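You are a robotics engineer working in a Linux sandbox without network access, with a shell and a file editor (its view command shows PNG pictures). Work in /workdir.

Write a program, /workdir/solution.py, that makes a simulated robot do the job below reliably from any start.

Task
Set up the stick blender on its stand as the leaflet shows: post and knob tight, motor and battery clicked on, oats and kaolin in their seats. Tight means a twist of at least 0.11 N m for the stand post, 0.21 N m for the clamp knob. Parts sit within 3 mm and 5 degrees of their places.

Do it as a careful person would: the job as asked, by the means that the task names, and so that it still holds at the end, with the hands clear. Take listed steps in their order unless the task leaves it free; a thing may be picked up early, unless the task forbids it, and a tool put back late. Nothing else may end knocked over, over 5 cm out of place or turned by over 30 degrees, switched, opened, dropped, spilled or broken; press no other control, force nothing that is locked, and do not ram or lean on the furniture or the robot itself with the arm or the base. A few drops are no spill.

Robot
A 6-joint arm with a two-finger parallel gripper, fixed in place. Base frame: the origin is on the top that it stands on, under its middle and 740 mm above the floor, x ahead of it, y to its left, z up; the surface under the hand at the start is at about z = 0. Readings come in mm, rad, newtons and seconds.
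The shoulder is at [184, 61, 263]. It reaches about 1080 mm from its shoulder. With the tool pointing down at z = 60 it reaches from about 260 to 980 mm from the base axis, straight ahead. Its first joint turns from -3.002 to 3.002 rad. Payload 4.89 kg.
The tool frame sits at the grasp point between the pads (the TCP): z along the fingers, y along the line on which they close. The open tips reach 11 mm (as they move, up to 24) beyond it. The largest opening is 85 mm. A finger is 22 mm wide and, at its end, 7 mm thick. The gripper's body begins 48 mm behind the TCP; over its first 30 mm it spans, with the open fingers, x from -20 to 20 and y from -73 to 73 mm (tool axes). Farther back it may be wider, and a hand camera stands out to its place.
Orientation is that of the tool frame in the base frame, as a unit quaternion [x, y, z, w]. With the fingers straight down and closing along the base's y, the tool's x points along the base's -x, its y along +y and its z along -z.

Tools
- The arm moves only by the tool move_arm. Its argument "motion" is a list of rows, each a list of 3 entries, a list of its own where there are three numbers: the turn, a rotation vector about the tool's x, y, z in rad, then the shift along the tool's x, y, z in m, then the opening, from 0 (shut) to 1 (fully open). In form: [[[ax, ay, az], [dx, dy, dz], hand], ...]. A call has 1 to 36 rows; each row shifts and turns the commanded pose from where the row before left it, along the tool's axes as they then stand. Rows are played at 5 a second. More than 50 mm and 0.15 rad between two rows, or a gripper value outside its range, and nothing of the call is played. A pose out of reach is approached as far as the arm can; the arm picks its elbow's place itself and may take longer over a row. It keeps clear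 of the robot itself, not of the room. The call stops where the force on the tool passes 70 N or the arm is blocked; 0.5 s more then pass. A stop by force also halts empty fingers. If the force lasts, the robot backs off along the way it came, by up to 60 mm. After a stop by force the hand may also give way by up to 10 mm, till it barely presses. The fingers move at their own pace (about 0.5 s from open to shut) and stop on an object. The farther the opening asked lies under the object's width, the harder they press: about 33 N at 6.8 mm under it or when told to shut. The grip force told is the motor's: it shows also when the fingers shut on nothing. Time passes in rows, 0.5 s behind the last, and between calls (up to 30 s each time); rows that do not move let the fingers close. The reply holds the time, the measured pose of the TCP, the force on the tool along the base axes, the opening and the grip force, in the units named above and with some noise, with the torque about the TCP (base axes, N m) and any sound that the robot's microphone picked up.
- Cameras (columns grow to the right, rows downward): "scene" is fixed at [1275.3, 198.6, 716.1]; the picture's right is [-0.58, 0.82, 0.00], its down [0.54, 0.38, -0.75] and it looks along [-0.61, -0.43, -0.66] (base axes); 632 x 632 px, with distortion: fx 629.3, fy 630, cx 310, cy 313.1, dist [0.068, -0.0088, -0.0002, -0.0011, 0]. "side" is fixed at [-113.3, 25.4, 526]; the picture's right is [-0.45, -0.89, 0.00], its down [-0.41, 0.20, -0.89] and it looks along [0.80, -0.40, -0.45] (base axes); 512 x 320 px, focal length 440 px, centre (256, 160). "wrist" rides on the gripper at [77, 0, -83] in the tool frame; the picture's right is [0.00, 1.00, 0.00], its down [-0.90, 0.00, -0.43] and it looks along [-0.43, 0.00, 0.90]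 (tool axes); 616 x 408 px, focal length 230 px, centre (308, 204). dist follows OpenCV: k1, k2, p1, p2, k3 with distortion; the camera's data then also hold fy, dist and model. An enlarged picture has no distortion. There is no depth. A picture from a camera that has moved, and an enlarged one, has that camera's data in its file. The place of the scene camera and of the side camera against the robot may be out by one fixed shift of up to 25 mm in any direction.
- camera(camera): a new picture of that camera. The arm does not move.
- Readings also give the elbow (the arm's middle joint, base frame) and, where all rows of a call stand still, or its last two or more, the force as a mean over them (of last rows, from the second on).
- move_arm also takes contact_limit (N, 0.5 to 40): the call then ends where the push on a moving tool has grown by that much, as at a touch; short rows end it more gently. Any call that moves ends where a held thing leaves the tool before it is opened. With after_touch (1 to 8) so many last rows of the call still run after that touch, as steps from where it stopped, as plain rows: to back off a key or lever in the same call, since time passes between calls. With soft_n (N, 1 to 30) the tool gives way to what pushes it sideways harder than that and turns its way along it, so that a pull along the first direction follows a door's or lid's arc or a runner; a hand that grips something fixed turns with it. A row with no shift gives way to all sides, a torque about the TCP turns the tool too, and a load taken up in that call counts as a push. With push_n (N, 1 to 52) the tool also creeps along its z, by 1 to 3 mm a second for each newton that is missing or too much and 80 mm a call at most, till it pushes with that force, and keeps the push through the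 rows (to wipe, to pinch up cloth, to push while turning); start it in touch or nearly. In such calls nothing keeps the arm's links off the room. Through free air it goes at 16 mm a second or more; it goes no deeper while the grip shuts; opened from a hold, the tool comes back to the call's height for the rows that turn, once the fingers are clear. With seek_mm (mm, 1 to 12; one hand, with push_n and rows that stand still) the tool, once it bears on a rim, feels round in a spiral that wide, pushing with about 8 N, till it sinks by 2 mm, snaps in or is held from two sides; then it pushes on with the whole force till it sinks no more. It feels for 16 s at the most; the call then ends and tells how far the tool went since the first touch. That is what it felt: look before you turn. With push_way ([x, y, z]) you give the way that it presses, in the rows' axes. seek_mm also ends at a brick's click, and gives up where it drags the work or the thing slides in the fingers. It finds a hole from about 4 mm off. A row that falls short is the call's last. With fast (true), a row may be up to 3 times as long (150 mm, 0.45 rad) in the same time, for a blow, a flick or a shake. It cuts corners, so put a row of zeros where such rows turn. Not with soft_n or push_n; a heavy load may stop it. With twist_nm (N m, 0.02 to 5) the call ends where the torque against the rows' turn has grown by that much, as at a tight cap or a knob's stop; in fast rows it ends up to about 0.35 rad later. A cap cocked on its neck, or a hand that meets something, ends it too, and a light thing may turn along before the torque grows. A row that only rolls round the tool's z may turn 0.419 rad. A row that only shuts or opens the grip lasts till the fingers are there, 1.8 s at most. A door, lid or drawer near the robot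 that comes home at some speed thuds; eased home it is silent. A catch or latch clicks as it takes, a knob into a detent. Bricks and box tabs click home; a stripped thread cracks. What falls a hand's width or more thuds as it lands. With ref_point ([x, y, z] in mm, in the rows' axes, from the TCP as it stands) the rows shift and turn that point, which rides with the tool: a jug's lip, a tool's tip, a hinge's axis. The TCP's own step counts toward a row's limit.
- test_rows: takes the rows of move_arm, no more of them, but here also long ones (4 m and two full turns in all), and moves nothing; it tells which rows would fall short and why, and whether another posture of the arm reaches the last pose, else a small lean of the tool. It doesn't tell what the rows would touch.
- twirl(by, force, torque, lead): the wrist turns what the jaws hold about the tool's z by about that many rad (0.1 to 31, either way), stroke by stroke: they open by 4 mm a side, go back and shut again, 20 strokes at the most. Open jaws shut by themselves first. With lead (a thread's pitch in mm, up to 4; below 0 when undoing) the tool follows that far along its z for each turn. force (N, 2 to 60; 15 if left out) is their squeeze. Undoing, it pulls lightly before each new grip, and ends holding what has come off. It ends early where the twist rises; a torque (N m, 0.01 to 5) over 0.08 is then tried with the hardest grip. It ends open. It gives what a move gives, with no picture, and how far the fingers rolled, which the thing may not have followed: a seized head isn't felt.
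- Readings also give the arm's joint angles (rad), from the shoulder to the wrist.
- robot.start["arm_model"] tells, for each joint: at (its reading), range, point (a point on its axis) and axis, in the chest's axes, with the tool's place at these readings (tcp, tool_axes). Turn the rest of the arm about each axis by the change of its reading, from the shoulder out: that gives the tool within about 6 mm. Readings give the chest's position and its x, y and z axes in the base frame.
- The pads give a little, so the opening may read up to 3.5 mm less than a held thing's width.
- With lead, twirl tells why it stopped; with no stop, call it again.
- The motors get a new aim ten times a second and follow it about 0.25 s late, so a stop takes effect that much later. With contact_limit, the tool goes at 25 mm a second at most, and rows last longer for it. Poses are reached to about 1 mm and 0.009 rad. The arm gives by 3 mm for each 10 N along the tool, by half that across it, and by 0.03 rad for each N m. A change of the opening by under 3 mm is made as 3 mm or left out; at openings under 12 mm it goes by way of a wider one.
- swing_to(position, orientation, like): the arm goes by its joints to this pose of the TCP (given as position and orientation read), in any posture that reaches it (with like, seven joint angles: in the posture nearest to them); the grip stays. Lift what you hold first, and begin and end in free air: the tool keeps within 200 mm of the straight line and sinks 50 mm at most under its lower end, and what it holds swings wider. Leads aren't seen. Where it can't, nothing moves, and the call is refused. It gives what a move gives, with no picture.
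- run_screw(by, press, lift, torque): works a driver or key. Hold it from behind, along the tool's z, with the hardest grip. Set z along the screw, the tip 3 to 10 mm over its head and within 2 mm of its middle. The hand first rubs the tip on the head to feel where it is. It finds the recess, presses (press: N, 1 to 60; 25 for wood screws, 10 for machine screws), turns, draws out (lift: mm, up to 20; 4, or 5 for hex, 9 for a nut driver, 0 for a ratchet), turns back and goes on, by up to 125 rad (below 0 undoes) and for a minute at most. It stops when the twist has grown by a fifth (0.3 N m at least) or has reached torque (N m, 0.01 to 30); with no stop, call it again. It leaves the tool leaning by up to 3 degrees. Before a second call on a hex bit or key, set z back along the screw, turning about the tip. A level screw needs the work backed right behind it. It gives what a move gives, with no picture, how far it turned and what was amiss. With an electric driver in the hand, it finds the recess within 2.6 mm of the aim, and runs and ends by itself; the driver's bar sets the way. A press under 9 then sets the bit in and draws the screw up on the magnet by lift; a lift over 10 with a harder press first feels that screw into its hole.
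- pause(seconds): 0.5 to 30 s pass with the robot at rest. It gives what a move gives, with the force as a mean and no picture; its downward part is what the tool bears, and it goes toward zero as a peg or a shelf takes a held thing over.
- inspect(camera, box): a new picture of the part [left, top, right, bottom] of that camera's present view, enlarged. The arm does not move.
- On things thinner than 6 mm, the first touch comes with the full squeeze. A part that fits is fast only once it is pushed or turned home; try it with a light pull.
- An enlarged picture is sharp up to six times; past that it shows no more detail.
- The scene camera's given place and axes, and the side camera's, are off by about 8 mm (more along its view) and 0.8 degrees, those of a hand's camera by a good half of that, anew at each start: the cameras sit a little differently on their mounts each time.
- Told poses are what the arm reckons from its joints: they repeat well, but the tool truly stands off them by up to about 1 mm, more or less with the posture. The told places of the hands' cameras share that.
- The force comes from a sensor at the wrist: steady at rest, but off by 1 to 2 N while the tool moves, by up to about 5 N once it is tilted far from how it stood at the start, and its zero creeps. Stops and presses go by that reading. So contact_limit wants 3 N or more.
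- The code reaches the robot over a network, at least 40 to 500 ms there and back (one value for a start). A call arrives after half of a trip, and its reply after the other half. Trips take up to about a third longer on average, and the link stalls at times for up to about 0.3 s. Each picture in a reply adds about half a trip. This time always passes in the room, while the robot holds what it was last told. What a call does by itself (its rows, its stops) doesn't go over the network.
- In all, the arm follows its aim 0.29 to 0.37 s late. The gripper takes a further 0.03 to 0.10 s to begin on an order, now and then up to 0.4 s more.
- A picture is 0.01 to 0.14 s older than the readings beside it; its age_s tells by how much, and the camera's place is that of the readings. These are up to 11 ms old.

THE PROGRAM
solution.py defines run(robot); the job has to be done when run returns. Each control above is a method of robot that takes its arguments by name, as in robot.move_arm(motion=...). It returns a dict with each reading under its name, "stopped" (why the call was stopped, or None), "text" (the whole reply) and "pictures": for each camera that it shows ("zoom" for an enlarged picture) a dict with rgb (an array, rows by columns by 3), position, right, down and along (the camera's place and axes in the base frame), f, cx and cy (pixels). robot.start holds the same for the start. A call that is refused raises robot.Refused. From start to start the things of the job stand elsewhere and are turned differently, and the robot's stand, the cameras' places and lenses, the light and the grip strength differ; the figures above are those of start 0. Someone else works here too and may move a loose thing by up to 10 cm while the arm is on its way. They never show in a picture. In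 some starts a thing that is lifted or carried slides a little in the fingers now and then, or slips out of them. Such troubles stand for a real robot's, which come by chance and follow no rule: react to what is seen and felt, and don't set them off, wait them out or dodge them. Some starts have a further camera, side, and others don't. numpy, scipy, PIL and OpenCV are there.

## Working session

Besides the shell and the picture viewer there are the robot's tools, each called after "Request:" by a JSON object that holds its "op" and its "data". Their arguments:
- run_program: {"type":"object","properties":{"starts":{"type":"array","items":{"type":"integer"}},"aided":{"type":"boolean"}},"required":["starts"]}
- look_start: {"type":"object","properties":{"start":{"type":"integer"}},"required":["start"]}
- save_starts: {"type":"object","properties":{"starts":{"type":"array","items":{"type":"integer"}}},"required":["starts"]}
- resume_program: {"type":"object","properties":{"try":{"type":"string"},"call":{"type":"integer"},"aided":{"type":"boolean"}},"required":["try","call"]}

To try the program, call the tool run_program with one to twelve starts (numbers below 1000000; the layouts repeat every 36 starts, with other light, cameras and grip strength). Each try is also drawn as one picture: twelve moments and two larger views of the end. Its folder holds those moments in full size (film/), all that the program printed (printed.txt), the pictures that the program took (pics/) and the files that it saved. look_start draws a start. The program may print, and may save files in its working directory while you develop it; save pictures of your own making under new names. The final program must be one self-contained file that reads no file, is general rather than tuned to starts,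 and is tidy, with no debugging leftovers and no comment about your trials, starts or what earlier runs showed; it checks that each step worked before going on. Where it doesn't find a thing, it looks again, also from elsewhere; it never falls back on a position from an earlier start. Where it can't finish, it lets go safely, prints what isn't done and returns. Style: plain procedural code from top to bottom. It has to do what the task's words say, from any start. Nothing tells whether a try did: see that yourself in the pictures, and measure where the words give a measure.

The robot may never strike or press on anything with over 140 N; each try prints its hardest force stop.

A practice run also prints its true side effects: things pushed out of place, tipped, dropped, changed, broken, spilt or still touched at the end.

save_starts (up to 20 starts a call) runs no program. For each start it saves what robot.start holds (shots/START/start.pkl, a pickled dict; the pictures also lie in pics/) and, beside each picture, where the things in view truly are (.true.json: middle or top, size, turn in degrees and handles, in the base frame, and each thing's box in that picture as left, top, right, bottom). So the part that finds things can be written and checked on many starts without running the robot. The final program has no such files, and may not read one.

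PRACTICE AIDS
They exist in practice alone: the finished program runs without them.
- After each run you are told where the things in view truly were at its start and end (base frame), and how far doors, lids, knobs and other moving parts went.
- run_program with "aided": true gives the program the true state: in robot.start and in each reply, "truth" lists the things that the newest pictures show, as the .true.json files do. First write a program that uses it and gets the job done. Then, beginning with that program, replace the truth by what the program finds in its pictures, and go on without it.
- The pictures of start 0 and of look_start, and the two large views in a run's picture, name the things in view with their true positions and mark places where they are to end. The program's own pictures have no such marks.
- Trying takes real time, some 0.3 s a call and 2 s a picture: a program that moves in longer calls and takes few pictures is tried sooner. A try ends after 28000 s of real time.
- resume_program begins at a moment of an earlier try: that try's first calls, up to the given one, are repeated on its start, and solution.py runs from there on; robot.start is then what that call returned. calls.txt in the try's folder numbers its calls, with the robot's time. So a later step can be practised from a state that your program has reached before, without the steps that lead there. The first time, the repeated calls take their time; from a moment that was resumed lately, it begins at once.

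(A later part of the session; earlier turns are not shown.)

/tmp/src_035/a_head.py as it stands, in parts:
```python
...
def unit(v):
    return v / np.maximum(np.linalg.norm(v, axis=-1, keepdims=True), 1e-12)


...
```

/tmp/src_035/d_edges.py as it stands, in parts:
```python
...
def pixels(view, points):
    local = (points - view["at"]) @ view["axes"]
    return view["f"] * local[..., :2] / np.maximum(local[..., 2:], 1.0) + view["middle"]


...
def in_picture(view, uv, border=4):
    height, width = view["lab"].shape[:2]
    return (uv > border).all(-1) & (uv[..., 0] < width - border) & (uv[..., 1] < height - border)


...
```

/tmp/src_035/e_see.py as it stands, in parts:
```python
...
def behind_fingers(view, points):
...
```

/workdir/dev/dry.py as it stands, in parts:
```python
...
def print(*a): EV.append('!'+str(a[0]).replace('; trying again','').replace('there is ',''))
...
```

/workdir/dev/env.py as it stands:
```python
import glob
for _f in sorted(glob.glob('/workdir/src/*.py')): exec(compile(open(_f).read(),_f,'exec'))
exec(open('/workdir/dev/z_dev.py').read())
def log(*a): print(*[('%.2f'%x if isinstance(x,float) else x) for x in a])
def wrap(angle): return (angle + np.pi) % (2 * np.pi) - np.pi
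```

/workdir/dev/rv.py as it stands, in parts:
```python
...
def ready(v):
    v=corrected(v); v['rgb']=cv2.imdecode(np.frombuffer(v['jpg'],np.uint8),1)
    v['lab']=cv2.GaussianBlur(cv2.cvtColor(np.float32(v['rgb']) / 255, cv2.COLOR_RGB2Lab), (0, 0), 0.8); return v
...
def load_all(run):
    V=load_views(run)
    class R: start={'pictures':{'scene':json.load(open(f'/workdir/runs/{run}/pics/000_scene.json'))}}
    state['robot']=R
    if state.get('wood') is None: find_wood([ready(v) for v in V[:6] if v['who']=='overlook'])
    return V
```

```bash
cd /workdir; cat src/g_plan.py src/h_hand.py
```

```text
# ---------------------------------------------------------------- choosing a grip

def gaps_to_jug(grips):
    """The least gap between the open fingers, on their way in to each grip, and the jug's rim and handle."""
    handle = np.vstack([stroke(start, end, 3.0)[0] for start, end in zip(HANDLE, HANDLE[1:])])
    fingers = finger_balls(open_for("jug"), tip_reach(open_for("jug")))
    way = carry(grips[:, None] @ pose(-np.arange(0, 50, 3)[:, None] * UP), fingers[:, :3])
    rim = jug_rim()
    rim = np.vstack([stroke(start, end, 1.5)[0] for start, end in zip(rim, np.roll(rim, 1, 0))])
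    return (np.minimum(KDTree(rim).query(way)[0] - 2, KDTree(handle).query(way)[0] - 6) - fingers[:, 3]).min((1, 2))


def palm_is_free(name, grips):
    """At which of the grips the hand behind the fingers keeps off the part."""
    palm = hand_balls(WIDTHS[name])
    return (distance(carry(grips, palm[:, :3]), ([], cylinders_of(name, np.eye(4)))) - palm[:, 3]).min(1) > 1


def wall_grips(angle, tilt, flip, depth, back, slant=0.0):
    """Tool poses that pinch the jug's wall at this depth, tilted along it and slanting across it."""
    wall = spin(angle - np.pi / 2) @ pose((0, JUG_WALL, JUG_HEIGHT), (-(JUG_WALL - JUG_FOOT) / JUG_HEIGHT, 0, 0))
    hand = pose(turn=np.multiply.outer(slant, (-1, 0, 0))) @ pose(turn=tilt[:, None] * (0, 1, 0)) @ DOWN
    return wall @ pose((0, 0, -depth)) @ hand @ pose((0, 0, -back)) @ spin(flip)


def grips_for(name, for_seat):
    """Tool poses in the part's frame that hold it, and how unwelcome each is."""
    if name == "jug":
        angle, tilt, flip = grid(np.radians([-95, -80, -65, -50, -35, 35, 50, 65, 80, 95]),
                                 np.radians([-50, -45, *range(-40, 41, 10), 45, 50]), (0, np.pi)).T
        grips = wall_grips(angle, tilt, flip, 12, 6)
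        gaps = gaps_to_jug(grips)
        cost = 12 * np.abs(tilt) + 2 * np.abs(np.abs(angle) - 1.2) + np.maximum(8 - gaps, 0)
        return grips[gaps > 2], cost[gaps > 2]
    if name == "holder":
        tilt, back, flip, aside = grid(np.radians(np.arange(-40, 41, 10)), (19, 21, 23.5, 26), (0, np.pi), (-5, 0, 8)).T
        across = pose((0, 46, HOLDER_HEIGHT / 2) + aside[:, None] * (0, 1, 0), (0, 0, np.pi / 2))
        grips = across @ pose(turn=tilt[:, None] * (0, 1, 0)) @ DOWN @ spin(flip) @ pose(-back[:, None] * UP)
        return grips, 12 * np.abs(tilt) + 0.8 * back + 0.5 * np.abs(aside)
    height, back = GRIP_HEIGHTS[name]
    angles = np.radians(np.arange(0, 360, 15))
    if for_seat:
        if name == "motor":
            angles = np.radians([-30, -15, 0, 15, 30, 150, 165, 180, 195, 210])
        angle, tilt, back, aside = grid(angles, np.radians(np.arange(-40, 41, 5)), (back, back + 3, back + 6), [0]).T
        cost = (40 if name in THREADS else 12) * np.abs(tilt) + 0.8 * back + 8 * (name == "motor") * (np.cos(angle) > 0)
    else:
        height = MIDDLES[name]
        tilts = np.radians(np.arange(-135, 136, 15))
        angle, tilt, back, aside = grid(angles, tilts, np.arange(0, 19, 3), ASIDE.get(name, [0])).T
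        cost = 2 * np.abs(tilt) + 0.5 * back + 0.2 * np.abs(aside)
    hand = pose(turn=tilt[:, None] * (0, 1, 0)) @ DOWN @ pose(-back[:, None] * UP)
    grips = raised(spin(angle), height + aside) @ hand
    free = palm_is_free(name, grips)
    return grips[free], cost[free]


def open_for(name):
    return WIDTHS[name] + (24 if name == "jug" else 15)


def cost_at(tools, name, rise, things, spare=0.0):
    """How unwelcome it is to take or leave the part at these tool poses; infinite without spare mm to spare."""
    balls = tool_balls(open_for(name), WIDTHS[name])
    cost = np.zeros(len(tools))
    for back, height, least in ((0, 0, -1.0), (BACK_OFF, 0, 2.0), (0, rise, 2.0), (BACK_OFF / 3, 0, 0.0),
                                (2 * BACK_OFF / 3, 0, 1.0), (0, rise / 2, 0.0)):
        left = np.isfinite(cost)
        there = raised(tools[left] @ pose((0, 0, -back)), height)
        gaps = clearance(there, balls, things, wide_floor=True)
        q = joints_for(there)[0]
        play = np.minimum(q - JOINT_LOW, JOINT_HIGH - q)
        strain = np.maximum((0.1, 0.1, 0.4, 0.2, 0.3, 0.55) - play, 0) @ (12, 12, 12, 8, 8, 4) + 0.05 * np.abs(q[:, 5])
        loose = (play > max(spare, 0) * np.array([0.004, 0.01, 0.05, 0.02, 0.02, 0.02])).all(1)
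        cramp = 0.2 * np.maximum(20 - gaps, 0) + 0.6 * np.maximum(6 - gaps, 0) + 2 * np.maximum(-gaps, 0)
        cost[left] += np.where(loose & (gaps > least + spare), cramp + strain, np.inf)
    return cost


def widest_spare(tools, name, rise, things, more=0.0):
    """The widest of the gaps that one of these tool poses leaves; just under the narrowest if none leaves that."""
    batches = np.array_split(tools, len(tools) // 400 + 1)
    for spare in SPARES:
        if any(np.isfinite(cost_at(batch, name, rise, things, spare + more)).any() for batch in batches):
            return spare
    return SPARES[-1] - 0.1


def spare_at_seat(name):
    tools = seat_of(name) @ grips_for(name, True)[0]
    return widest_spare(tools, name, STEPS[name][2], room(without=(name, "unknown")), 1.0)


def shut_in_by(name):
    """The later parts that would be harder to take once this part is on the stand."""
    loose = [part for part in STEPS if part not in state["done"]]
    boxes, cylinders = room(without=loose)
    then, parts = (boxes, cylinders + cylinders_of(name, seat_of(name))), []
    for part in loose[1:]:
        grips, cost = grips_for(part, False)
        tools = state["poses"][part] @ grips[np.argsort(cost)]
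        if widest_spare(tools, part, LIFT, then, 6.0) < widest_spare(tools, part, LIFT, (boxes, cylinders), 6.0):
            parts.append(part)
    return parts


def plan_carry(name, places, dislike, for_seat, spare=SPARES[0], without=()):
    """The best grip that takes the part and leaves it at one of the places, and that place; or None."""
    T, things = state["poses"][name], room(without=(name, *without))
    if for_seat and name == "motor" and not upright(T):
        return None
    grips, cost = grips_for(name, for_seat)
    tools = T @ grips
    cost = cost + 10 * np.abs(tools[:, 2, 1]) * (name != "jug") + 4 * np.arccos(np.clip(-tools[:, 2, 2], -1, 1)) ** 2
    cost = cost + cost_at(tools, name, LIFT, things, spare)
    order = np.argsort(cost)[:np.isfinite(cost).sum()]
    rise, spare_there = (STEPS[name][2], spare_at_seat(name)) if for_seat and len(order) else (LIFT, SPARES[0])
    best, plan = np.inf, None
    for first in range(0, len(order), 16):
        batch = order[first:first + 16]
        if cost[batch[0]] >= best - 2:
            break
        tools = (places[:, None] @ grips[batch]).reshape(-1, 4, 4)
        total = cost_at(tools, name, rise, things, spare_there) + 4 * np.arccos(np.clip(-tools[:, 2, 2], -1, 1)) ** 2
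        total = total.reshape(len(places), -1) + dislike[:, None] + cost[batch]
        place, grip = np.unravel_index(total.argmin(), total.shape)
        if total[place, grip] < best:
            best, plan = total[place, grip], (grips[batch[grip]], places[place])
    return plan


def rests_for(name, T):
    """The ways in which the part, which is at T, may be left on the table: standing, or else still on its side."""
    if name in SIDE_COLOURS and not upright(T):
        return [np.eye(4), lying(name) @ spin(np.arctan2(-T[2, 1], -T[2, 0]))]
    return [np.eye(4)]


def free_places(name, T, rest):
    """Poses for the part, which is at T, to rest on the bare table in easy reach, and how unwelcome each is."""
    spots = np.c_[grid(np.arange(-900, 901, 20), np.arange(-900, 901, 20)), np.zeros(91 * 91)]
    away = np.linalg.norm(spots[:, :2] - SHOULDER[:2], axis=1)
    inside = inside_table(spots)
    keep = (away > 420) & (away < 800) & (inside > 80)
    keep &= np.linalg.norm(spots - state["poses"]["base"][:3, 3], axis=1) < 600
    spots, away, inside = spots[keep], away[keep], inside[keep]
    things = room(without=(name, "unknown"))
    gaps = np.minimum(distance(spots + 15 * UP, things), distance(spots + 120 * UP, things) - 30)
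    girth = max(np.hypot(x, y) + radius for x, y, radius, *_ in HULLS[name])
    score = np.minimum(gaps - girth, 90) - 1000 * (gaps < girth + 15)
    score = score - 0.15 * np.abs(away - 620) + 0.3 * np.minimum(inside, 190)
    score -= 0.08 * np.linalg.norm(spots[:, :2] - T[:2, 3], axis=1)
    score -= 100 * np.any([carry(inverse(leaflet), spots)[:, 1] > -50 for leaflet in state["leaflets"]], 0)
    chosen = []
    while len(chosen) < 6 and score.max(initial=-1000) > -500:
        chosen.append(spots[score.argmax()])
        score[np.linalg.norm(spots - chosen[-1], axis=1) < 80] = -1000
    rank, angle = grid(range(len(chosen)), np.radians(np.arange(0, 360, 30))).reshape(-1, 2).T
    places, balls = pose(np.reshape(chosen, (-1, 3))[rank.astype(int)]) @ spin(angle), part_balls(name, rest)
    points = carry(places, balls[:, :3])
    gaps = (np.minimum(distance(points, things), inside_table(points)) - balls[:, 3]).min(1)
    return places[gaps > 12] @ rest, (0.7 * rank + 0.2 * np.maximum(40 - gaps, 0))[gaps > 12]


def plan_seat(name, spare):
    places = places_for(name)
    return plan_carry(name, places, np.zeros(len(places)), True, spare)


def leads_on(name, T):
    """Whether the part could be taken from the pose T to its seat, or else be stood up."""
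    kept, state["poses"][name] = state["poses"][name], T
    plan = plan_seat(name, SPARES[0]) if upright(T) else plan_carry(name, *free_places(name, T, np.eye(4)), False)
    state["poses"][name] = kept
    return plan is not None


def plan_halt(name, spare, due=False, without=()):
    """A grip and a free place on the table for the part; if it is due, a place from which it gets on."""
    T = state["poses"][name]
    for rest in rests_for(name, T):
        places, dislike = free_places(name, T, rest)
        for _ in range(10 if len(places) else 0):
            plan = plan_carry(name, places, dislike, False, spare, without)
            if plan is None:
                break
            if not due or leads_on(name, plan[1]):
                return plan
            off = np.abs(places - plan[1])
            dislike = dislike + 30 * (off[:, :3, :3].max((1, 2)) < 0.3) + 3 * (off[:, :2, 3].max(1) < 1)
    return None


def plan_far_jug():
    """For a jug that no square grip reaches: a grip aslant on its wall, the hold that it swings into, a new place."""
    T, things = state["poses"]["jug"], room(without=("jug",))
    angles = np.r_[-125:-34:15, 35:126:15]
    angle, tilt, slant, flip = np.radians(grid(angles, range(-30, 31, 10), range(10, 36, 5), (0, 180))).T
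    grips, holds = (wall_grips(angle, tilt, flip, 14, 10, across) for across in (slant, 0))
    dislike = np.where(palm_is_free("jug", grips) & (gaps_to_jug(grips) > 2), 120 * slant + 12 * np.abs(tilt), np.inf)
    shifts = grid(range(-140, 141, 20), range(-140, 141, 20), [0])
    places, balls = pose(shifts) @ T, part_balls("jug", np.eye(4))
    points = carry(places, balls[:, :3])
    roomy = (np.minimum(distance(points, things), inside_table(points)) - balls[:, 3]).min(1) > 10
    for spare in SPARES if upright(T) and roomy.any() else ():
        cost = dislike + cost_at(T @ grips, "jug", LIFT, things, spare)
        for best in np.argsort(cost)[:np.isfinite(cost).sum()]:
            there = cost_at(places[roomy] @ holds[best], "jug", LIFT, things, spare)
            there += 0.2 * np.linalg.norm(shifts[roomy], axis=1)
            if np.isfinite(there).any() and overlap("jug", T @ grips[best] @ inverse(holds[best])) < -spare:
                return grips[best], holds[best], places[roomy][there.argmin()]
    return None


def plan_take(name, due):
    """Which part to take to get this one, its grip, and where to set it down if it can't go straight on; or None."""
    balls = part_balls(name, state["poses"][name])[:, :3]
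    gaps = {other: distance(balls, ([], cylinders_of(other, T))).min() - 300 * (upright(T) and HEIGHTS[other] > 100)
            for other, T in state["poses"].items() if other not in (name, "base", *state["done"])}
    neighbours = sorted((other for other in gaps if gaps[other] < 130), key=gaps.get)
    for spare in SPARES:
        plan = due and plan_seat(name, spare)
        if plan:
            return name, plan[0], None
        plan = plan_halt(name, spare, due)
        if plan:
            return name, *plan
        singly, together = [(other, [other]) for other in neighbours], [(other, neighbours) for other in neighbours]
        for other, without in singly + together:
            plan = plan_halt(name, spare, without=without) and plan_halt(other, spare)
            if plan:
                return other, *plan
    return None


# ---------------------------------------------------------------- taking and leaving a part

def in_hand():
    """Measures how the part sits in the fingers, in which it may have slid and turned; True if it is there."""
    name, held = state["held"]
    if not holding():
        return False
    down = unit(state["tool"][2, :3] * (-1, 0, -1))
    view = look(np.vstack([corners_of(name, state["tool"] @ pose(slide * down) @ held) for slide in (0, 20)]), 14)
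    tool, pivot = view["tool"], view["tool"] @ pose(turn=(0, np.arctan2(held[0, 2], held[2, 2]), 0))
    steps, loose = np.linspace(-1, 1, 7), 0.03 * (name in ("jug", "holder"))
    best, share = fit(name, tool @ held, [view], pivot, (0.5, loose * 15, 0.5, loose / 3, 0, loose / 3), blur=1.0)
    merit = share + (-0.08 if name == "jug" else 0.02)
    # A small round part that is seen along its axis does not show how it leans.
    sight = unit(view["at"] - carry(best, [centre_of(name)])[0])
    leans = name not in SMALL or abs(sight @ best[:3, 2]) < 0.86
    for slide, leeway in ((0, 6), (10, 6), (20, 6), (30, 6), (-10, 6), (0, 18), (20, 18)):
        search = grid(leeway * steps, [0], leeway * steps, [0], leeway / 50 * steps if leans else [0], [0])
        if name == "jug":
            shifts = leeway * steps[::2] / 1.5
            search = grid(shifts, [0], shifts, [0], leeway / 60 * steps, 0.18 * steps)
        if slide == 0 and leeway < 10 or share < (0.55 if leeway > 10 or name == "jug" else 0.67):
            spread = leeway / 2, 0.5 + 30 * loose, leeway / 2, 0.003 + loose, leans * leeway / 120, 3 * loose
            T, found = fit(name, tool @ pose(slide * down) @ held, [view], pivot, spread, search, leeway / 3)
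            change = inverse(tool @ held) @ T
            doubt = 0.003 * np.linalg.norm(carry(change, [centre_of(name)]) - centre_of(name)) + 0.3 * lean(change)
            if found - doubt > merit:
                best, share, merit = T, found, found - doubt
    if name == "motor" and upright(best) and held[0, 0] > 0.6:
        angle = buttons_in(view, best)
        best = best @ spin(angle) if angle is not None and abs(angle) < 0.3 else best
    if share > 0.35:
        state["held"] = name, inverse(tool) @ best
    return share > 0.35


def check_hold():
    if not in_hand():
        raise Trouble(f"the {state['held'][0]} slipped in the fingers")


def buttons_in(view, T):
    """The angle round the motor at T at which a picture shows its buttons, greener than their band; or None."""
    outward = np.exp(1j * np.radians(np.arange(360)))
    eye = carry(inverse(T), [view["at"]])[0]
    front = outward[np.cos(np.angle(outward) - np.arctan2(eye[1], eye[0])) > 0.2 + BUTTON_RADIUS / np.hypot(*eye[:2])]
    heights = np.add.outer(BUTTON_HEIGHTS, (-2, 0, 2)).reshape(-1, 1, 1)
    spots = BUTTON_RADIUS * np.c_[front.real, front.imag, 0 * front.real] + heights * UP
    redness = sample(plain_tones(view), pixels(view, carry(T, spots)), np.nan)[..., 1]
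    if np.isfinite(redness).sum() < 100:
        return None
    green = np.median(redness, 0) < np.nanpercentile(redness, 70) - 0.28
    return np.angle(front[green].sum()) if green.sum() > 6 else None


def find_buttons():
    """Looks round the standing motor till its buttons show, and turns its frame toward them."""
    T, views, toward = state["poses"]["motor"], [], None
    for _ in range(9):
        go_to_see("motor", T, 260, views if toward is None else (), toward, steep=0.5)
        views.append(look(corners_of("motor", T), 25))
        T, share = on_table("motor", T, views[-1:], 6)
        if share < 0.3:
            search_for("motor")
            raise Trouble("the motor is not where it was")
        seen_before, angle = toward is not None, buttons_in(views[-1], T)
        toward = None if angle is None else (T @ spin(angle))[:3, 0]
        if angle is not None and (seen_before or toward @ unit((views[-1]["at"] - T[:3, 3]) * (1, 1, 0)) > 0.85):
            state["poses"]["motor"] = T @ spin(angle)
            return
    raise Trouble("the motor's buttons are not to be seen")


def still_there(name, leeway):
    """Measures a loose part again; True if it is within leeway mm of where it was."""
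    before = state["poses"][name]
    T, share = on_table(name, before, [look(corners_of(name, before), 13 + leeway)], leeway)
    if share > (0.28 if name == "jug" else 0.4):
        state["poses"][name] = T
    return state["poses"][name] is T


def approach(name, grip):
    """Takes the open hand right before the grip, with the part in view all along; False if the part has moved."""
    before = cost_at((state["poses"][name] @ grip)[None], name, LIFT, room(without=(name,)))[0]
    set_opening(open_for(name))
    travel(state["poses"][name] @ grip @ pose((0, 0, -BACK_OFF)), rest=3)
    if still_there(name, 12):
        tool = state["poses"][name] @ grip
        spare = 0.0 if np.isfinite(before) else -12.0
        if not np.isfinite(cost_at(tool[None], name, LIFT, room(without=(name,)), spare)[0]):
            return False
        move(tool @ pose((0, 0, -BACK_OFF)))
        if move(tool @ pose((0, 0, -NEAR)), 5.0, rest=2, contact_limit=4) and still_there(name, 3):
            return True
        move(tool @ pose((0, 0, -BACK_OFF)), 15.0)
    search_for(name)
    return False


def caught(name, T):
    """Whether the part at the pose T stands on its thread or coupling, as after a fall from just above it."""
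    off = inverse(seat_of(name)) @ T
    return name in (*THREADS, *CLICKED) and np.hypot(*off[:2, 3]) < 3.5 and -4 < off[2, 3] < 11 and lean(off) < 0.1


def lift(name):
    """Lifts the held part off the table, or clear of its seat; a mere jolt on the way does not count as a hindrance."""
    start, load = state["aim"], np.array(state["reply"]["force"])
    seated = np.linalg.norm((held_pose() - seat_of(name))[:2, 3]) < 30
    for _ in range(3):
        if move(raised(start, max(LIFT, seated * STEPS[name][2])), 5.0, rest=2, contact_limit=9):
            return
        if np.linalg.norm(state["reply"]["force"] - load) > 6:
            break
    move(start, 3.0, contact_limit=15)
    let_go(name)
    raise Trouble(f"the {name} does not come up")


def grasp(name, grip, hold):
    """Goes in to the grip, shuts the fingers so that they have this hold, and lifts the part unless it is caught."""
    tool = state["poses"][name] @ grip
    settle(tool @ pose((0, 0, -NEAR)))
    if not move(state["aim"] @ pose((0, 0, NEAR)), 4.0, rest=2, contact_limit=4):
        move(tool @ pose((0, 0, -BACK_OFF)), 15.0)
        raise Trouble(f"the hand met something on its way to the {name}")
    if hold is grip:
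        set_opening(WIDTHS[name] + 8)
    width = set_opening(max(WIDTHS[name] - 12, 0), rest=2)
    if not WIDTHS[name] - (2 if name == "jug" else 5) < width < WIDTHS[name] + 6:
        let_go(name)
        search_for(name)
        raise Trouble(f"the fingers missed the {name}")
    off = inverse(state["tool"]) @ tool
    state["held"] = name, pose(off[:3, 3] * (1, 0, 1), turn_of(off) * (0, 1, 0)) @ inverse(hold)
    del state["poses"][name]
    if not caught(name, held_pose()):
        lift(name)
    check_hold()


def held_pose():
    return state["tool"] @ state["held"][1]


def let_go(name):
    """Opens the fingers and draws them back, leaning the hand where the arm is at full stretch."""
    if state["held"]:
        state["poses"][name] = held_pose()
        state["held"] = None
    state["aim"] = state["tool"]
    set_opening(open_for(name), rest=2)
    back = state["aim"] @ pose((0, 0, -BACK_OFF))
    hinge = pose(back[:3, 3]) @ spin(bearing_of(back[:3, 3]))
    goals = hinge @ pose(turn=np.arange(0, 0.3, 0.04)[:, None] * (0, -1, 0)) @ inverse(hinge) @ back
    move(goals[(joints_for(goals)[0][:, 2] > 0.2).argmax()], 15.0, rest=2)
    open_wide()


def hover(place, rise):
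    """Takes the held part over the place, at least rise mm high, better with room to slide; True if there is a way."""
    goals = raised(place @ inverse(state["held"][1]), rise + np.array([30, 15, 0]))
    roomy = clearance(goals, loaded_balls(state["reply"]["grip_width"]), room(without=("unknown",))) > 3
    roomy &= joints_for(goals)[0][:, 2] > 0.2
    return any(travel(goal, rest=3, insist=False) for goal in [*goals[:2][roomy[:2]][:1], goals[2]])


def height_over(place):
    return held_pose()[2, 3] - place[2, 3]


def lower(place, rise, free=6.0, expected=0.0):
    """Takes the held part down till it touches, which should be about expected mm over its place."""
    tool = place @ inverse(state["held"][1])
    move(raised(tool, max(rise, state["tool"][2, 3] - tool[2, 3])))
    if move(raised(tool, free), 4.0, contact_limit=4):
        settle(raised(tool, free), state["held"][1][:3, 3])
        left = free if free < 20 else 6
        if free < 20 or move(raised(state["aim"], left - free), 2.0, contact_limit=4):
            move(raised(state["aim"], -9 - left), 1.0, contact_limit=4)
    if abs(height_over(place) - expected) > 2.5:
        in_hand()
    if height_over(place) < -5:
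        move(raised(tool, rise), 5.0)
        raise Trouble(f"the {state['held'][0]} finds nothing to stand on")


def set_down(preferred=None):
    """Leaves the held part on the table, at the preferred place if there is a way to it."""
    name, held = state["held"]
    choice = [] if preferred is None else [preferred]
    for rest in rests_for(name, held_pose()):
        places, dislike = free_places(name, held_pose(), rest)
        cost = cost_at(places @ inverse(held), name, LIFT, room(without=("unknown",))) + dislike
        choice += list(places[np.argsort(cost)[:min(np.isfinite(cost).sum(), 8)]])
    for place in choice:
        if hover(place, LIFT):
            check_hold()
            lower(place, LIFT)
            if height_over(place) > 4:
                state["clutter"].append((place[:3, 3] * (1, 1, 0), UP, 30.0, height_over(place)))
                move(raised(state["aim"], LIFT), 10.0)
                raise Trouble(f"the {name} met something on its way to the table")
            let_go(name)
            state["poses"][name] = place
            return
    put_down_anyhow()
    search_for(name)


def put_down_anyhow():
    """Lowers what the hand holds, as it hangs, onto a free spot till it touches, and lets go."""
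    name, things = state["held"][0], room(without=("unknown",))
    balls = part_balls(name, held_pose())
    under = np.r_[balls[:, :2].mean(0), (balls[:, 2] - balls[:, 3]).min()]
    places, dislike = free_places(name, held_pose(), np.eye(4))
    tools = places @ pose(-under) @ state["tool"]
    cost = cost_at(raised(tools, 10), name, 60, things) + dislike
    for tool in tools[np.argsort(cost)[:min(np.isfinite(cost).sum(), 12)]]:
        if travel(raised(tool, 70), insist=False):
            break
    way = straight(state["tool"], raised(state["tool"], -state["tool"][2, 3]), 3.0)
    free = np.cumprod(clearance(way, hand_balls(WIDTHS[name]), things) > -2).sum()
    follow(way[:max(free, 1)], contact_limit=4)
    let_go(name)


def draw_in(name):
    """The last resort for a part that no usual grip takes: a jug at the end of the arm's reach is fetched nearer."""
    plan = name == "jug" and plan_far_jug()
    if not plan:
        raise Trouble(f"there is no way to take the {name}")
    grip, hold, place = plan
    if approach(name, grip):
        grasp(name, grip, hold)
        set_down(place)


def take(name, due=True):
    """Takes the part with a grip that suits its seat; sets it, or what is in the way, down elsewhere first if need be.

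    A part that is not yet due is only set down in easy reach.
    """
    for _ in range(9):
        if due and name == "motor" and upright(state["poses"][name]):
            find_buttons()
        plan = plan_take(name, due)
        if plan is None:
            draw_in(name)
            continue
        part, grip, halt = plan
        if approach(part, grip):
            grasp(part, grip, grip)
            if halt is not None:
                set_down(halt)
            if halt is None or part == name and not due:
                return
    raise Trouble(f"the {name} could not be taken")
```

```bash
cd /workdir; sed -n '/^def fit/,$p' src/d_edges.py; dev/lg.sh 037_start224 577 618 170 | head -60
```

```text
def fit(name, T, views, pivot, spread, search=None, blur=2.0):
    """The pose near T at which the part fits the pictures best, and the share of its lines found there.

    The pose may shift and turn in the frame pivot by about spread (x, y, z and the three turns).
    search lists such changes to be tried first.
    """
    spread = np.asarray(spread, float)
    free = spread > 0
    part = inverse(pivot) @ T

    def placed(change):
        return pivot @ pose(change[..., :3], change[..., 3:]) @ part

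    def misfit(values, matches):
        trial = np.zeros(6)
        trial[free] = values
        T = placed(trial)
        gaps = [((pixels(view, carry(T, points)) - uv) * across).sum(1) * clear
                for view, points, uv, across, clear in matches]
        return np.concatenate(gaps + [np.repeat(0.08 * values / spread[free], 12)])

    starts = [(np.zeros(6), min(blur, 1.2) if search is not None else blur)]
    if search is not None:
        score = np.zeros(len(search))
        for view in views:
            points, tangents = visible_lines(name, T, view)
            thin = max(1, len(points) // 160)
            if len(points) > 10:
                score += thin * edge_scores(view, points[::thin], tangents[::thin], placed(search), blur)
        marks = carry(placed(search), SPANS[name] * np.array([(0, 0, 0), (0, 0, 1), (0.5, 0, 0)]))
        for _ in range(3):
            best = score.argmax()
            starts.append((search[best].copy(), blur))
            score[np.linalg.norm(marks - marks[best], axis=2).max(1) < 2.2 * blur] = -1
    results = [(0.0, 0.0, T)]
    for change, leeway in starts:
        for reach in (1.5 * leeway, leeway, 1.2, 0.8):
            matches = []
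            for view in views:
                points, tangents = visible_lines(name, placed(change), view)
                if len(points) > 10:
                    now = placed(change)
                    edges = nearest_edges(view, carry(now, points), tangents @ now[:3, :3].T, reach)
                    matches.append((view, points, *edges))
            if not matches:
                break
            change[free] = least_squares(misfit, change[free], loss="cauchy", f_scale=0.3 * reach, args=(matches,),
                                         x_scale=np.array([1, 1, 1, 0.01, 0.01, 0.01])[free], max_nfev=6).x
        else:
            found = []
            for view, points, uv, across, clear in matches:
                gap = ((pixels(view, carry(placed(change), points)) - uv) * across).sum(1)
                found.append(clear * np.exp(-(gap / (0.45 + 0.5 * np.linalg.norm(across[0]))) ** 2))
            found = np.concatenate(found)
            share = found.sum() / (len(found) + 15)
            results.append((share - 0.004 * np.sum((change[free] / spread[free]) ** 2) ** 0.5, share, placed(change)))
    _, share, T = max(results, key=lambda result: result[0])
    if name == "jug" and search is not None:
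        return fit(name, jug_turned(T, views), views, pivot, spread, blur=1.0)
    return T, share


 577.2 travel<go_to_see [732.3 -138.6 227.4] F [2.92, -0.3, 2.11] w 85.10 
 577.2 fit on_table base share 0.74 at [747.64 -267.82 0.] moved [0.12 -0.18 0.] turn [0. 0. 0.02]
 577.2 fit fit jug share 0.77 at [805.5 -242.92 15.88] moved [0. 0. -0.01] turn [0. 0. -0.]
 577.2 fit measure jug share 0.77 at [805.5 -242.92 15.88] moved [0.38 -0.29 -0.12] turn [0.06 0.02 -0.24]
 577.2 SITS jug True [-0.38 0.29 -0.12] [-0.06 -0.02 -0.24] pose [805.5 -242.92 15.88] truth [810. -243. 76. 180. 0.]
 577.2 SITS jug True [-0.38 0.29 -0.12] [-0.06 -0.02 -0.24] pose [805.5 -242.92 15.88] truth [810. -243. 76. 180. 0.]
 577.2 ## do_step shaft
 577.2 plan shaft pick [932.73 -87.55 156.] [0. -0. -1.] place [805.12 -242.63 176.] [0. -0. -1.] 0.83
 584.9 set_opening<approach [732.3 -138.6 227.3] F [3.33, -0.29, 1.68] w 49.30 
 588.8 travel<approach [933.4 -87.7 229.6] F [0.96, -0.76, -0.31] w 49.30 
 588.8 fit on_table shaft share 0.77 at [932.7 -88.02 0.] moved [-0.03 -0.47 0.] turn [0. 0. 0.]
 590.4 move<approach [933.4 -87.7 229.7] F [0.8, -0.9, -0.1] w 49.30 
 593.3 move<approach [932.9 -88.1 186.4] F [1.09, -0.92, -0.07] w 49.30 
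 593.3 fit on_table shaft share 0.76 at [932.78 -88.08 0.] moved [0.08 -0.06 0.] turn [0. 0. 0.]
 595.3 move<settle [932.9 -88.1 186.5] F [1.0, -0.87, -0.09] w 49.30 
 596.6 move<settle [933. -88.1 187.4] F [1.09, -0.68, -0.28] w 49.30 
 597.9 move<settle [933. -88.1 187.4] F [1.16, -0.67, -0.33] w 49.30 
 599.1 move<settle [932.7 -88.1 188.4] F [1.12, -0.72, -0.33] w 49.30 
 601.8 move<grasp [932.9 -88.3 155.8] F [0.95, -0.8, -0.04] w 49.30 
 602.9 set_opening<grasp [932.9 -88.2 155.8] F [0.87, -0.79, -0.05] w 42.00 
 604.4 set_opening<grasp [932.9 -88.3 156.] F [0.47, -0.56, -0.01] w 33.70 
 607.0 move<lift [933. -89. 196.1] F [0.86, -0.86, -2.4] w 33.70 
 607.0 fit in_hand shaft share 0.77 at [932.55 -88.38 40.79] moved [-0.29 0.08 0.77] turn [-0. 0. -0.]
 607.0 fit in_hand shaft share 0.79 at [932.06 -88.75 40.86] moved [-0.78 -0.29 0.83] turn [-0.14 0.15 0.]
 607.0 TRUTH motor [1052. -81. 23. -47. 90.] -> [1060. -73. 23. 43. 90.]
 610.3 travel<<genexpr> [862.8 -147.5 358.4] F [0.7, -0.4, 0.1] w 22.00 stopped in row 7: the held thing left the tool;  t heard: thud
 610.3 PRINT the shaft has left the fingers; trying again
 610.3 ## recover shaft
 611.9 recover<h [862.8 -147.5 358.4] F [0.82, -0.4, -0.04] w 22.00 
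 613.3 set_opening<let_go [862.8 -147.5 358.4] F [0.82, -0.43, -0.01] w 49.30 
 615.4 move<let_go [862.8 -147.9 433.2] F [0.57, -0.91, 0.09] w 49.30 
 616.7 set_opening<open_wide [862.8 -147.9 433.2] F [0.91, -1.03, -0.38] w 85.10 
 616.7 ## search_for shaft
```

```bash
cd /workdir; cat > /tmp/s.py <<'EOF'
import glob,re,collections
rows=[]
for f in sorted(glob.glob('/workdir/runs/0[23]*_start*/printed.txt')):
    run=f.split('/')[-2]
    import os
    g=[p for p in glob.glob(f.replace('printed.txt','log*'))]
    if not g: continue
    L=open(g[0]).read().split('\n')
    for i,l in enumerate(L):
        if 'held thing left the tool' in l:
            m=re.search(r'^\s*([\d.]+) (\S+) \[([^\]]*)\]',l)
            nxt=[k for k in L[i:i+4] if 'PRINT' in k]
            name=re.search(r'the (\w+) has left',nxt[0]).group(1) if nxt and 'has left' in nxt[0] else '?'
            best=None;n=0
            for k in L[i+1:]:
                if ' plan ' in k or 'not to be found' in k or 'do_step' in k: 
                    end='LOST' if 'not to be found' in k else ''; break
                c=re.search(r'confirm (\w+) (\w+) sure (\S+) at \[([^\]]*)\]',k)
                if c:
                    n+=1
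                    if best is None or float(c.group(3))>best[0]: best=(float(c.group(3)),c.group(2))
            rows.append((name,run,m.group(2),[round(float(x)) for x in m.group(3).split()],best,n,end))
print(len(rows))
for r in sorted(rows): print(*r)
EOF
python3 /tmp/s.py
```

```text
38
? 021_start11 travel<hover [510, -380, 185] (1.92, 'up') 1 
? 021_start16 move<lower [811, -341, 205] (0.01, 'up') 9 LOST
? 021_start16 travel<hover [669, 40, 294] (1.34, 'up') 5 
battery 023_start48 travel<bring [712, -124, 269] (1.65, 'lying') 1 
battery 032_start196 move<lift [730, -93, 71] (1.65, 'up') 1 
battery 032_start196 move<lift [748, -93, 71] (1.6, 'up') 1 
battery 032_start196 travel<<genexpr> [729, -93, 214] (1.67, 'up') 1 
holder 026_start152 travel<<genexpr> [598, -162, 272] (1.75, 'up') 1 
jug 025_start112 travel<<genexpr> [718, -294, 411] (0.71, 'up') 9 LOST
jug 030_start182 travel<<genexpr> [863, -258, 334] None 0 
kaolin 035_start198 move<lift [593, -410, 96] None 0 
motor 023_start48 move<grasp [1008, -78, 68] (1.97, 'lying') 1 
motor 026_start115 travel<<genexpr> [746, -157, 231] (1.65, 'lying') 1 
motor 026_start152 travel<<genexpr> [762, -40, 222] (1.83, 'lying') 1 
motor 026_start152 travel<<genexpr> [1015, -73, 230] (2.01, 'lying') 1 
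motor 027_start32 travel<<genexpr> [955, -20, 258] (1.74, 'lying') 1 
motor 028_start74 travel<<genexpr> [913, -91, 225] (2.12, 'lying') 1 
motor 032_start190 travel<<genexpr> [461, -138, 247] (1.95, 'up') 1 
motor 035_start199 travel<<genexpr> [687, -59, 286] (1.94, 'up') 1 
motor 035_start205 move<lift [1035, -74, 68] (1.98, 'lying') 1 
post 023_start52 travel<set_down [669, 48, 256] (1.1, 'up') 10 
post 023_start76 travel<set_down [363, -511, 291] (1.07, 'lying') 10 
post 025_start115 travel<<genexpr> [870, -388, 220] None 0 
post 025_start58 travel<<genexpr> [813, -327, 373] (1.53, 'lying') 6 
post 025_start93 travel<<genexpr> [674, -174, 268] (1.67, 'lying') 1 
post 028_start74 move<lift [386, -150, 68] (1.91, 'lying') 9 
post 029_start184 travel<<genexpr> [660, -61, 317] (1.7, 'up') 10 
post 029_start184 travel<<genexpr> [673, -52, 165] (1.44, 'lying') 1 
post 032_start184 travel<<genexpr> [685, -151, 340] (1.59, 'lying') 1 
post 035_start198 travel<<genexpr> [699, -40, 326] (2.06, 'up') 7 
post 035_start198 travel<<genexpr> [701, -41, 316] (1.97, 'up') 8 
post 037_start224 travel<<genexpr> [782, -50, 338] (1.83, 'up') 9 
shaft 023_start87 travel<bring [466, -569, 376] (1.65, 'lying') 1 
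shaft 026_start152 travel<<genexpr> [828, -211, 359] (1.84, 'up') 1 
shaft 026_start155 travel<<genexpr> [803, -241, 397] (1.66, 'lying') 1 
shaft 028_start112 move<lift [808, -128, 196] (1.19, 'up') 5 
shaft 032_start184 travel<<genexpr> [686, -150, 339] (0.54, 'up') 27 LOST
shaft 037_start224 travel<<genexpr> [863, -148, 358] (0.76, 'up') 28 LOST
```

```bash
cd /workdir; dev/ev.sh 037_start224 "TRUTH" 200; dev/ev.sh 032_start184 "TRUTH|PRINT" 200; cat dev/z_dev.py; cat dev/y_far.py | head -40; sed -n '1,/^def fit/p' src/d_edges.py | sed -n '/^def visible_lines/,$p'
```

```text
 425.7 TRUTH post [805. -328. 108. -111. 0.] -> [805. -328. 104. -40. 0.]
 607.0 TRUTH motor [1052. -81. 23. -47. 90.] -> [1060. -73. 23. 43. 90.]
 265.8 PRINT the post has left the fingers; trying again
 394.9 TRUTH post [696. -228. 108. 169. 0.] -> [696. -228. 104. -118. 0.]
 534.7 TRUTH jug [859. -326. 60. -164. 0.] -> [859. -324. 60. -162. 1.]
 654.8 PRINT the shaft does not sit in its place; trying again
 689.7 TRUTH jug [611. -220. 76. -93. 0.] -> [651. -175. 67. -68. 80.]
 695.2 PRINT the shaft has left the fingers; trying again
 911.3 PRINT the shaft is not to be found; trying again
1088.7 PRINT the shaft is not to be found; trying again
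1254.3 PRINT the shaft is not to be found; trying again
1420.2 PRINT the shaft is not to be found; trying again
1590.7 PRINT the shaft is not to be found; trying again
1590.7 PRINT Stopped: the shaft could not be put on
1603.4 PRINT Not done: shaft, lid, holder, knob, motor, battery, oats, kaolin
# ---------------------------------------------------------------- DEV ONLY
import time, pickle, traceback
np.set_printoptions(precision=2, suppress=True, linewidth=170)
SH={'stand post':'post','blender motor':'motor','stand blender shaft':'shaft','splash lid':'lid','holder arm':'holder','oats dose jar':'oats','kaolin dose jar':'kaolin','clamp knob':'knob','battery pack':'battery','blending jug':'jug','blender stand base':'base'}
LOG=[]
def log(*a):
    s=' '.join(('%.2f'%x if isinstance(x,float) else str(x)) for x in a)
    with open('log.txt','a') as f: f.write('%6.1f %s\n'%(state['reply']['time_s'] if 'reply' in state else 0,s))
def tpose(t):
    n=SH[t['name']]; T=pose((*t['centre'][:2],0),(0,0,np.radians(t['yaw'])))
    if n=='post' and t['tilt']>45: return T@spin(-np.pi/2*(t['centre'][2]>15))@lying('post')@pose((0,0,-4))
    if n=='motor' and t['tilt']>45: return T@pose((0,0,23),(0,np.pi/2,0))@pose((0,0,-58))@spin(np.pi)
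    if n=='holder': return T@pose((0,-37.25,0))
    if n=='jug': return T@pose((4.5,0,0))
    return T
def rep(tag):
    r=state['reply']
    extra=[l for l in r['text'].split('\n') if not l.startswith(('time_s','position','orientation','force:','torque','grip_w','gripper_f','joint a','elbow','chest','joints allow'))]
    mf=[l[12:] for l in extra if l.startswith('mean force')]; extra=[l[:110] for l in extra if not l.startswith(('mean force','stopped'))]
    log(tag,np.array(r['position']),'F',mf[0] if mf else r['force'],'T',r['torque'],'w',r['grip_width'],(r['stopped'] or '')[:75],' | '.join(extra))
def draw(name,v,T,U,who):
    im=v['rgb'][:,:,::-1].copy()
    for P,c in((T,(0,0,255)),(U,(0,255,0))):
        for u in pixels(v,carry(P,visible_lines(name,P,v)[0])): cv2.circle(im,(int(u[0]*8),int(u[1]*8)),6,c,-1,cv2.LINE_AA,3)
    state['nfit']=state.get('nfit',0)+1
    cv2.imwrite('f%03d_%s_%s.jpg'%(state['nfit'],name,who),im)
def dev_wrap():
    g=globals()
    import sys
    ti=g['take_in']
    def take_in_(reply):
        r=ti(reply); fr=sys._getframe(1); names=[]
        while fr and len(names)<4:
            if fr.f_code.co_name not in('follow','run','take_in_'): names.append(fr.f_code.co_name)
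            fr=fr.f_back
        rep('<'.join(names[:2])); return r
    g['take_in']=take_in_
    ft=g['fit']
    def fit_(name,T,views,*a,**k):
        t=time.process_time(); U,share=ft(name,T,views,*a,**k)
        who=sys._getframe(1).f_code.co_name; state['fits']=state.get('fits',[])[-40:]+[(U,share)]
        if who!='base_edges' and not state.get('quiet'):
            log('  fit',who,name,'share',float(share),'at',U[:3,3],'moved',U[:3,3]-T[:3,3],'turn',np.degrees(turn_of(U@inverse(T))))
            if name!='leaflet': draw(name,views[0],T,U,who)
        return U,share
    g['fit']=fit_
    cf=g['confirm']
    def confirm_(name,T):
        state['quiet']=True; sure,U=cf(name,T); state['quiet']=False
        log('  confirm',name,'up' if upright(T) else 'lying','sure',float(sure),'at',carry(U,[(0,0,MIDDLES.get(name,0))])[0],'yaw %.0f'%np.degrees(heading(U)),'from',carry(T,[(0,0,MIDDLES.get(name,0))])[0],'share/col',state.get('lastshare'),state.get('lastcol'))
        draw(name,state['lastview'],T,U,'confirm'); return sure,U
    g['confirm']=confirm_
    cs=g['colour_score']
    def colour_score_(name,T,view):
        c=cs(name,T,view); state['lastcol']='%.2f'%c; state['lastview']=view; state['lastshare']='%.2f'%max([sh for U,sh in state['fits'][-40:] if U is T]+[0]); return c
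    g['colour_score']=colour_score_
    pc=g['plan_carry']
    def plan_carry_(name,*a,**k):
        t=time.process_time(); p=pc(name,*a,**k)
        if p is None: log('  plan',name,None,time.process_time()-t)
        else:
            A=state['poses'][name]@p[0]; B=p[1]@p[0]
            log('  plan',name,'pick',A[:3,3],A[:3,2],'place',B[:3,3],B[:3,2],time.process_time()-t)
        return p
    g['plan_carry']=plan_carry_
class Spy:
    def __init__(s,r): s.r=r; s.start=r.start; s.Refused=r.Refused; s.T={}; s.L={}; s.note(r.start)
    def note(s,reply):
        for t in reply.get('truth') or []:
            n=SH.get(t['name'],t['name']); v=np.array([*t['centre'],t.get('yaw',0),t.get('tilt',0)],float); o=s.T.get(n)
            held=state.get('held') and state['held'][0]==n
            if o is not None and not held and (np.abs(v[:3]-s.L[n][:3]).max()>=3 or abs(v[4]-s.L[n][4])>=3 or n in('holder','motor','jug') and v[4]<20 and abs((v[3]-s.L[n][3]+180)%360-180)>=2): log('TRUTH',n,s.L[n],'->',v); s.L[n]=v
            if o is None or held: s.L[n]=v
            s.T[n]=v
        state['truth']=s.T
        return reply
    def __getattr__(s,k):
        f=getattr(s.r,k)
        return lambda *a,**kw: s.note(f(*a,**kw))
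_run=run
def run(robot):
    dev_wrap(); g=globals()
    for fn in ('lower','sits','follow_base','stand_stays','at_seat','push_home','put_down_anyhow','inspect_step','search_for','find_buttons','recover','set_down','press','do_step','tighten'):
        def w(f,fn):
            def h(*a,**k):
                if fn in('search_for','recover','set_down','do_step','push_home','put_down_anyhow'): log('##',fn,*[x for x in a if isinstance(x,str)])
                if fn=='follow_base': B0=state['poses']['base']
                r=f(*a,**k)
                if fn=='lower': log('HIGH',state['held'][0],float(height_over(a[0])))
                if fn=='at_seat' or fn=='stand_stays' and not r: log('##',fn,a[0],r)
                if fn=='press': log('PRESSED',a,k,held_pose()[:3,3],r)
                if fn=='sits': off=inverse(seat_of(a[0]))@state['poses'][a[0]]; log('SITS',a[0],r,off[:3,3],np.degrees(turn_of(off)),'pose',state['poses'][a[0]][:3,3],'truth',state.get('truth',{}).get(a[0]))
                if fn=='tighten': log('TIGHT',a[0],r,'truth',state.get('truth',{}).get('post'),state.get('truth',{}).get('holder'))
                if fn=='inspect_step' and a[0]=='knob': log('AFTERKNOB',[(n,(inverse(seat_of(n))@state['poses'][n])[:2,3]) for n in('holder','shaft')])
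                if fn=='follow_base' and B0 is not state['poses']['base']: log('BASE moved',state['poses']['base'][:3,3],np.degrees(heading(state['poses']['base'])))
                if fn=='find_buttons': log('BUTTONS',float(np.degrees(heading(state['poses']['motor']))),state.get('truth',{}).get('motor'))
                return r
            return h
        g[fn]=w(g[fn],fn)
    lk=g['look']; VS=[]
    def look_(*a,**k):
        import sys
        v=lk(*a,**k); w={k:x for k,x in v.items() if k not in('lab','rgb')}
        w.update(jpg=cv2.imencode('.jpg',v['rgb'],[1,96,cv2.IMWRITE_JPEG_SAMPLING_FACTOR,cv2.IMWRITE_JPEG_SAMPLING_FACTOR_444])[1].tobytes(),t=state['reply']['time_s'],who=sys._getframe(1).f_code.co_name,poses=dict(state['poses']),truth=dict(state.get('truth',{})))
        with open('views.pkl','ab') as f: pickle.dump(w,f)
        return v
    g['look']=look_
    st=g['settle']
    def settle_(T,*a):
        st(T,*a); e=inverse(T)@state['tool']; a=inverse(T)@state['aim']; log('SETTLE left',e[:3,3],turn_of(e)*1000,'aim',a[:3,3],turn_of(a)*1000)
    g['settle']=settle_
    import builtins
    def print_(*a):
        log('PRINT',*a); builtins.print(*a)
        if str(a[0]).startswith(('Stopped','While')): log(traceback.format_exc())
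    g['print']=print_
    try: _run(Spy(robot))
    except Exception: log(traceback.format_exc()); builtins.print(traceback.format_exc()[-600:])
    import resource; log('cpu',time.process_time(),'rss',resource.getrusage(0).ru_maxrss//1024); dev_save()
def dev_begin(robot):
    dev_wrap()
    state.update(robot=robot,poses={},fixtures=[],leaflets=[],clutter=[],held=None,unknown=True,seat=np.zeros(6),told_shift=np.zeros(3),opening=85.)
    take_in(robot.start); state['aim']=state['tool']
def dev_save(name='state.pkl'):
    pickle.dump({k:v for k,v in state.items() if k not in('robot','reply','lastview','fits')},open(name,'wb'))
# experiment: fetch the jug with a forced slant, stop
def run(robot):
    state.clear()
    state.update(robot=robot, poses={}, done=[], fastened=set(), fixtures=[], leaflets=[], clutter=[], held=None, unknown=True,
                 seat=np.zeros(6), told_shift=np.zeros(6), opening=FULL_OPENING)
    take_in(robot.start); state["aim"] = state["tool"]
    survey()
    g=globals(); gr=g['grid']
    for want in (20,30,35):
        def grid_(*a):
            if len(a)==4 and isinstance(a[2],range) and a[2]==range(10,36,5): a=(a[0],a[1],[want],a[3])
            return gr(*a)
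        g['grid']=grid_
        log('## slant',want)
        try: draw_in('jug')
        except Trouble as t: log('PRINT',t); break
        g['grid']=gr
    clear_off()
def visible_lines(name, T, view):
    points, tangents = lines_of(name, carry(inverse(T), [view["at"]])[0])
    placed = carry(T, points)
    keep = in_picture(view, pixels(view, placed)) & ~hidden(view, placed, name)
    return points[keep], tangents[keep]


def jug_turned(T, views):
    """The jug's pose T, turned about its axis to where spout and handle fit best."""
    turns = np.arange(-0.3, 0.301, 0.01)
    score = -15 * turns ** 2
    for view in views:
        points, tangents = visible_lines("jug", T, view)
        outer = np.hypot(points[:, 0], points[:, 1]) > JUG_RIM + 4
        if outer.sum() > 20:
            score += edge_scores(view, points[outer], tangents[outer], T @ spin(turns), 1.2)
    return T @ spin(turns[score.argmax()])


def fit(name, T, views, pivot, spread, search=None, blur=2.0):
```

```bash
cd /workdir; cat > /tmp/t.py <<'EOF'
exec(open('/workdir/dev/rv.py').read())
V=load_all('037_start224')
print(V[-1]['truth']['shaft'],V[-1]['truth']['motor'])
P=np.array([[1003,-51,47.]]); ims=[]
for k,v in enumerate(V):
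    if v['t']<612 or v['t']>1100: continue
    v=ready(v); uv=pixels(v,np.array([[930,-70,28.],[1080,-30,70]]))
    if in_picture(v,uv).all() and not behind_fingers(v,P).any():
        d=v['at']-P[0]; print(k,v['who'],round(v['t']),round(np.linalg.norm(d)),unit(d).round(2),round(v['f']))
        if v['who']=='confirm' and len(ims)<6: ims.append(cv2.resize(v['rgb'],(616,408)))
cv2.imwrite('/tmp/o.png',np.vstack([np.hstack(ims[k:k+2]) for k in(0,2)])[:,:,::-1])
EOF
python3 /tmp/t.py
```

```text
[1003.  -51.   47.  163.   77.] [1060.  -73.   23.   43.   90.]
92 search_for 617 523 [-0.42 -0.14  0.9 ] 230
93 search_for 620 503 [-0.69  0.38  0.61] 230
94 search_for 623 581 [-0.85 -0.06  0.53] 230
96 pick_out 628 423 [-0.8   0.02  0.6 ] 230
103 pick_out 641 479 [-0.68  0.37  0.63] 230
110 pick_out 669 425 [-0.74  0.19  0.65] 230
119 sweep 700 629 [-0.63  0.17  0.76] 230
120 sweep 700 629 [-0.63  0.17  0.76] 230
121 sweep 704 486 [-0.32  0.23  0.92] 230
122 confirm 704 486 [-0.32  0.23  0.92] 1055
123 pick_out 704 486 [-0.32  0.23  0.92] 230
124 confirm 714 406 [-0.26  0.37  0.89] 886
129 pick_out 730 589 [-0.75  0.02  0.66] 230
134 confirm 753 342 [-0.63 -0.01  0.78] 431
135 confirm 753 342 [-0.63 -0.01  0.78] 672
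136 pick_out 753 342 [-0.63 -0.01  0.78] 230
137 confirm 753 342 [-0.63 -0.01  0.78] 497
138 overlook 772 699 [-0.68  0.23  0.7 ] 230
140 overlook 777 678 [-0.68 -0.13  0.72] 230
145 pick_out 795 375 [-0.29  0.28  0.92] 230
146 confirm 799 399 [-0.2   0.63  0.75] 912
152 confirm 820 346 [-0.37 -0.3   0.88] 543
153 confirm 820 346 [-0.37 -0.3   0.88] 948
154 pick_out 820 346 [-0.37 -0.3   0.88] 230
162 sweep 855 748 [-0.64 -0.44  0.64] 230
163 sweep 858 717 [-0.53 -0.57  0.63] 230
164 sweep 861 488 [-0.14 -0.42  0.9 ] 230
167 sweep 870 631 [-0.64 -0.16  0.75] 230
168 sweep 870 631 [-0.64 -0.16  0.75] 230
169 sweep 873 485 [-0.32 -0.19  0.93] 230
173 confirm 895 430 [-0.39 -0.46  0.8 ] 711
174 pick_out 895 431 [-0.39 -0.46  0.8 ] 230
177 pick_out 900 370 [-0.47  0.28  0.84] 230
178 confirm 900 370 [-0.47  0.28  0.84] 869
182 confirm 921 347 [-0.56 -0.21  0.81] 427
183 confirm 921 348 [-0.56 -0.21  0.81] 682
184 pick_out 921 347 [-0.56 -0.21  0.81] 230
186 overlook 940 698 [-0.68  0.23  0.7 ] 230
188 overlook 945 678 [-0.68 -0.13  0.72] 230
193 pick_out 963 378 [-0.27  0.27  0.92] 230
196 pick_out 963 378 [-0.27  0.27  0.92] 230
197 confirm 963 378 [-0.27  0.27  0.92] 462
198 confirm 963 378 [-0.27  0.27  0.92] 695
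202 confirm 993 348 [-0.56  0.2   0.8 ] 590
203 confirm 993 348 [-0.56  0.2   0.8 ] 984
204 pick_out 993 348 [-0.56  0.2   0.8 ] 230
213 sweep 1029 679 [-0.71 -0.11  0.69] 230
214 sweep 1032 592 [-0.65 -0.04  0.76] 230
215 sweep 1034 485 [-0.46  0.17  0.87] 230
219 confirm 1055 429 [-0.53 -0.09  0.85] 886
220 pick_out 1055 429 [-0.53 -0.09  0.85] 230
224 confirm 1070 345 [-0.47  0.43  0.77] 579
225 confirm 1070 345 [-0.47  0.43  0.77] 886
226 pick_out 1070 345 [-0.47  0.43  0.77] 230
227 confirm 1070 345 [-0.47  0.43  0.77] 501
232 overlook 1100 700 [-0.68  0.23  0.7 ] 230
```

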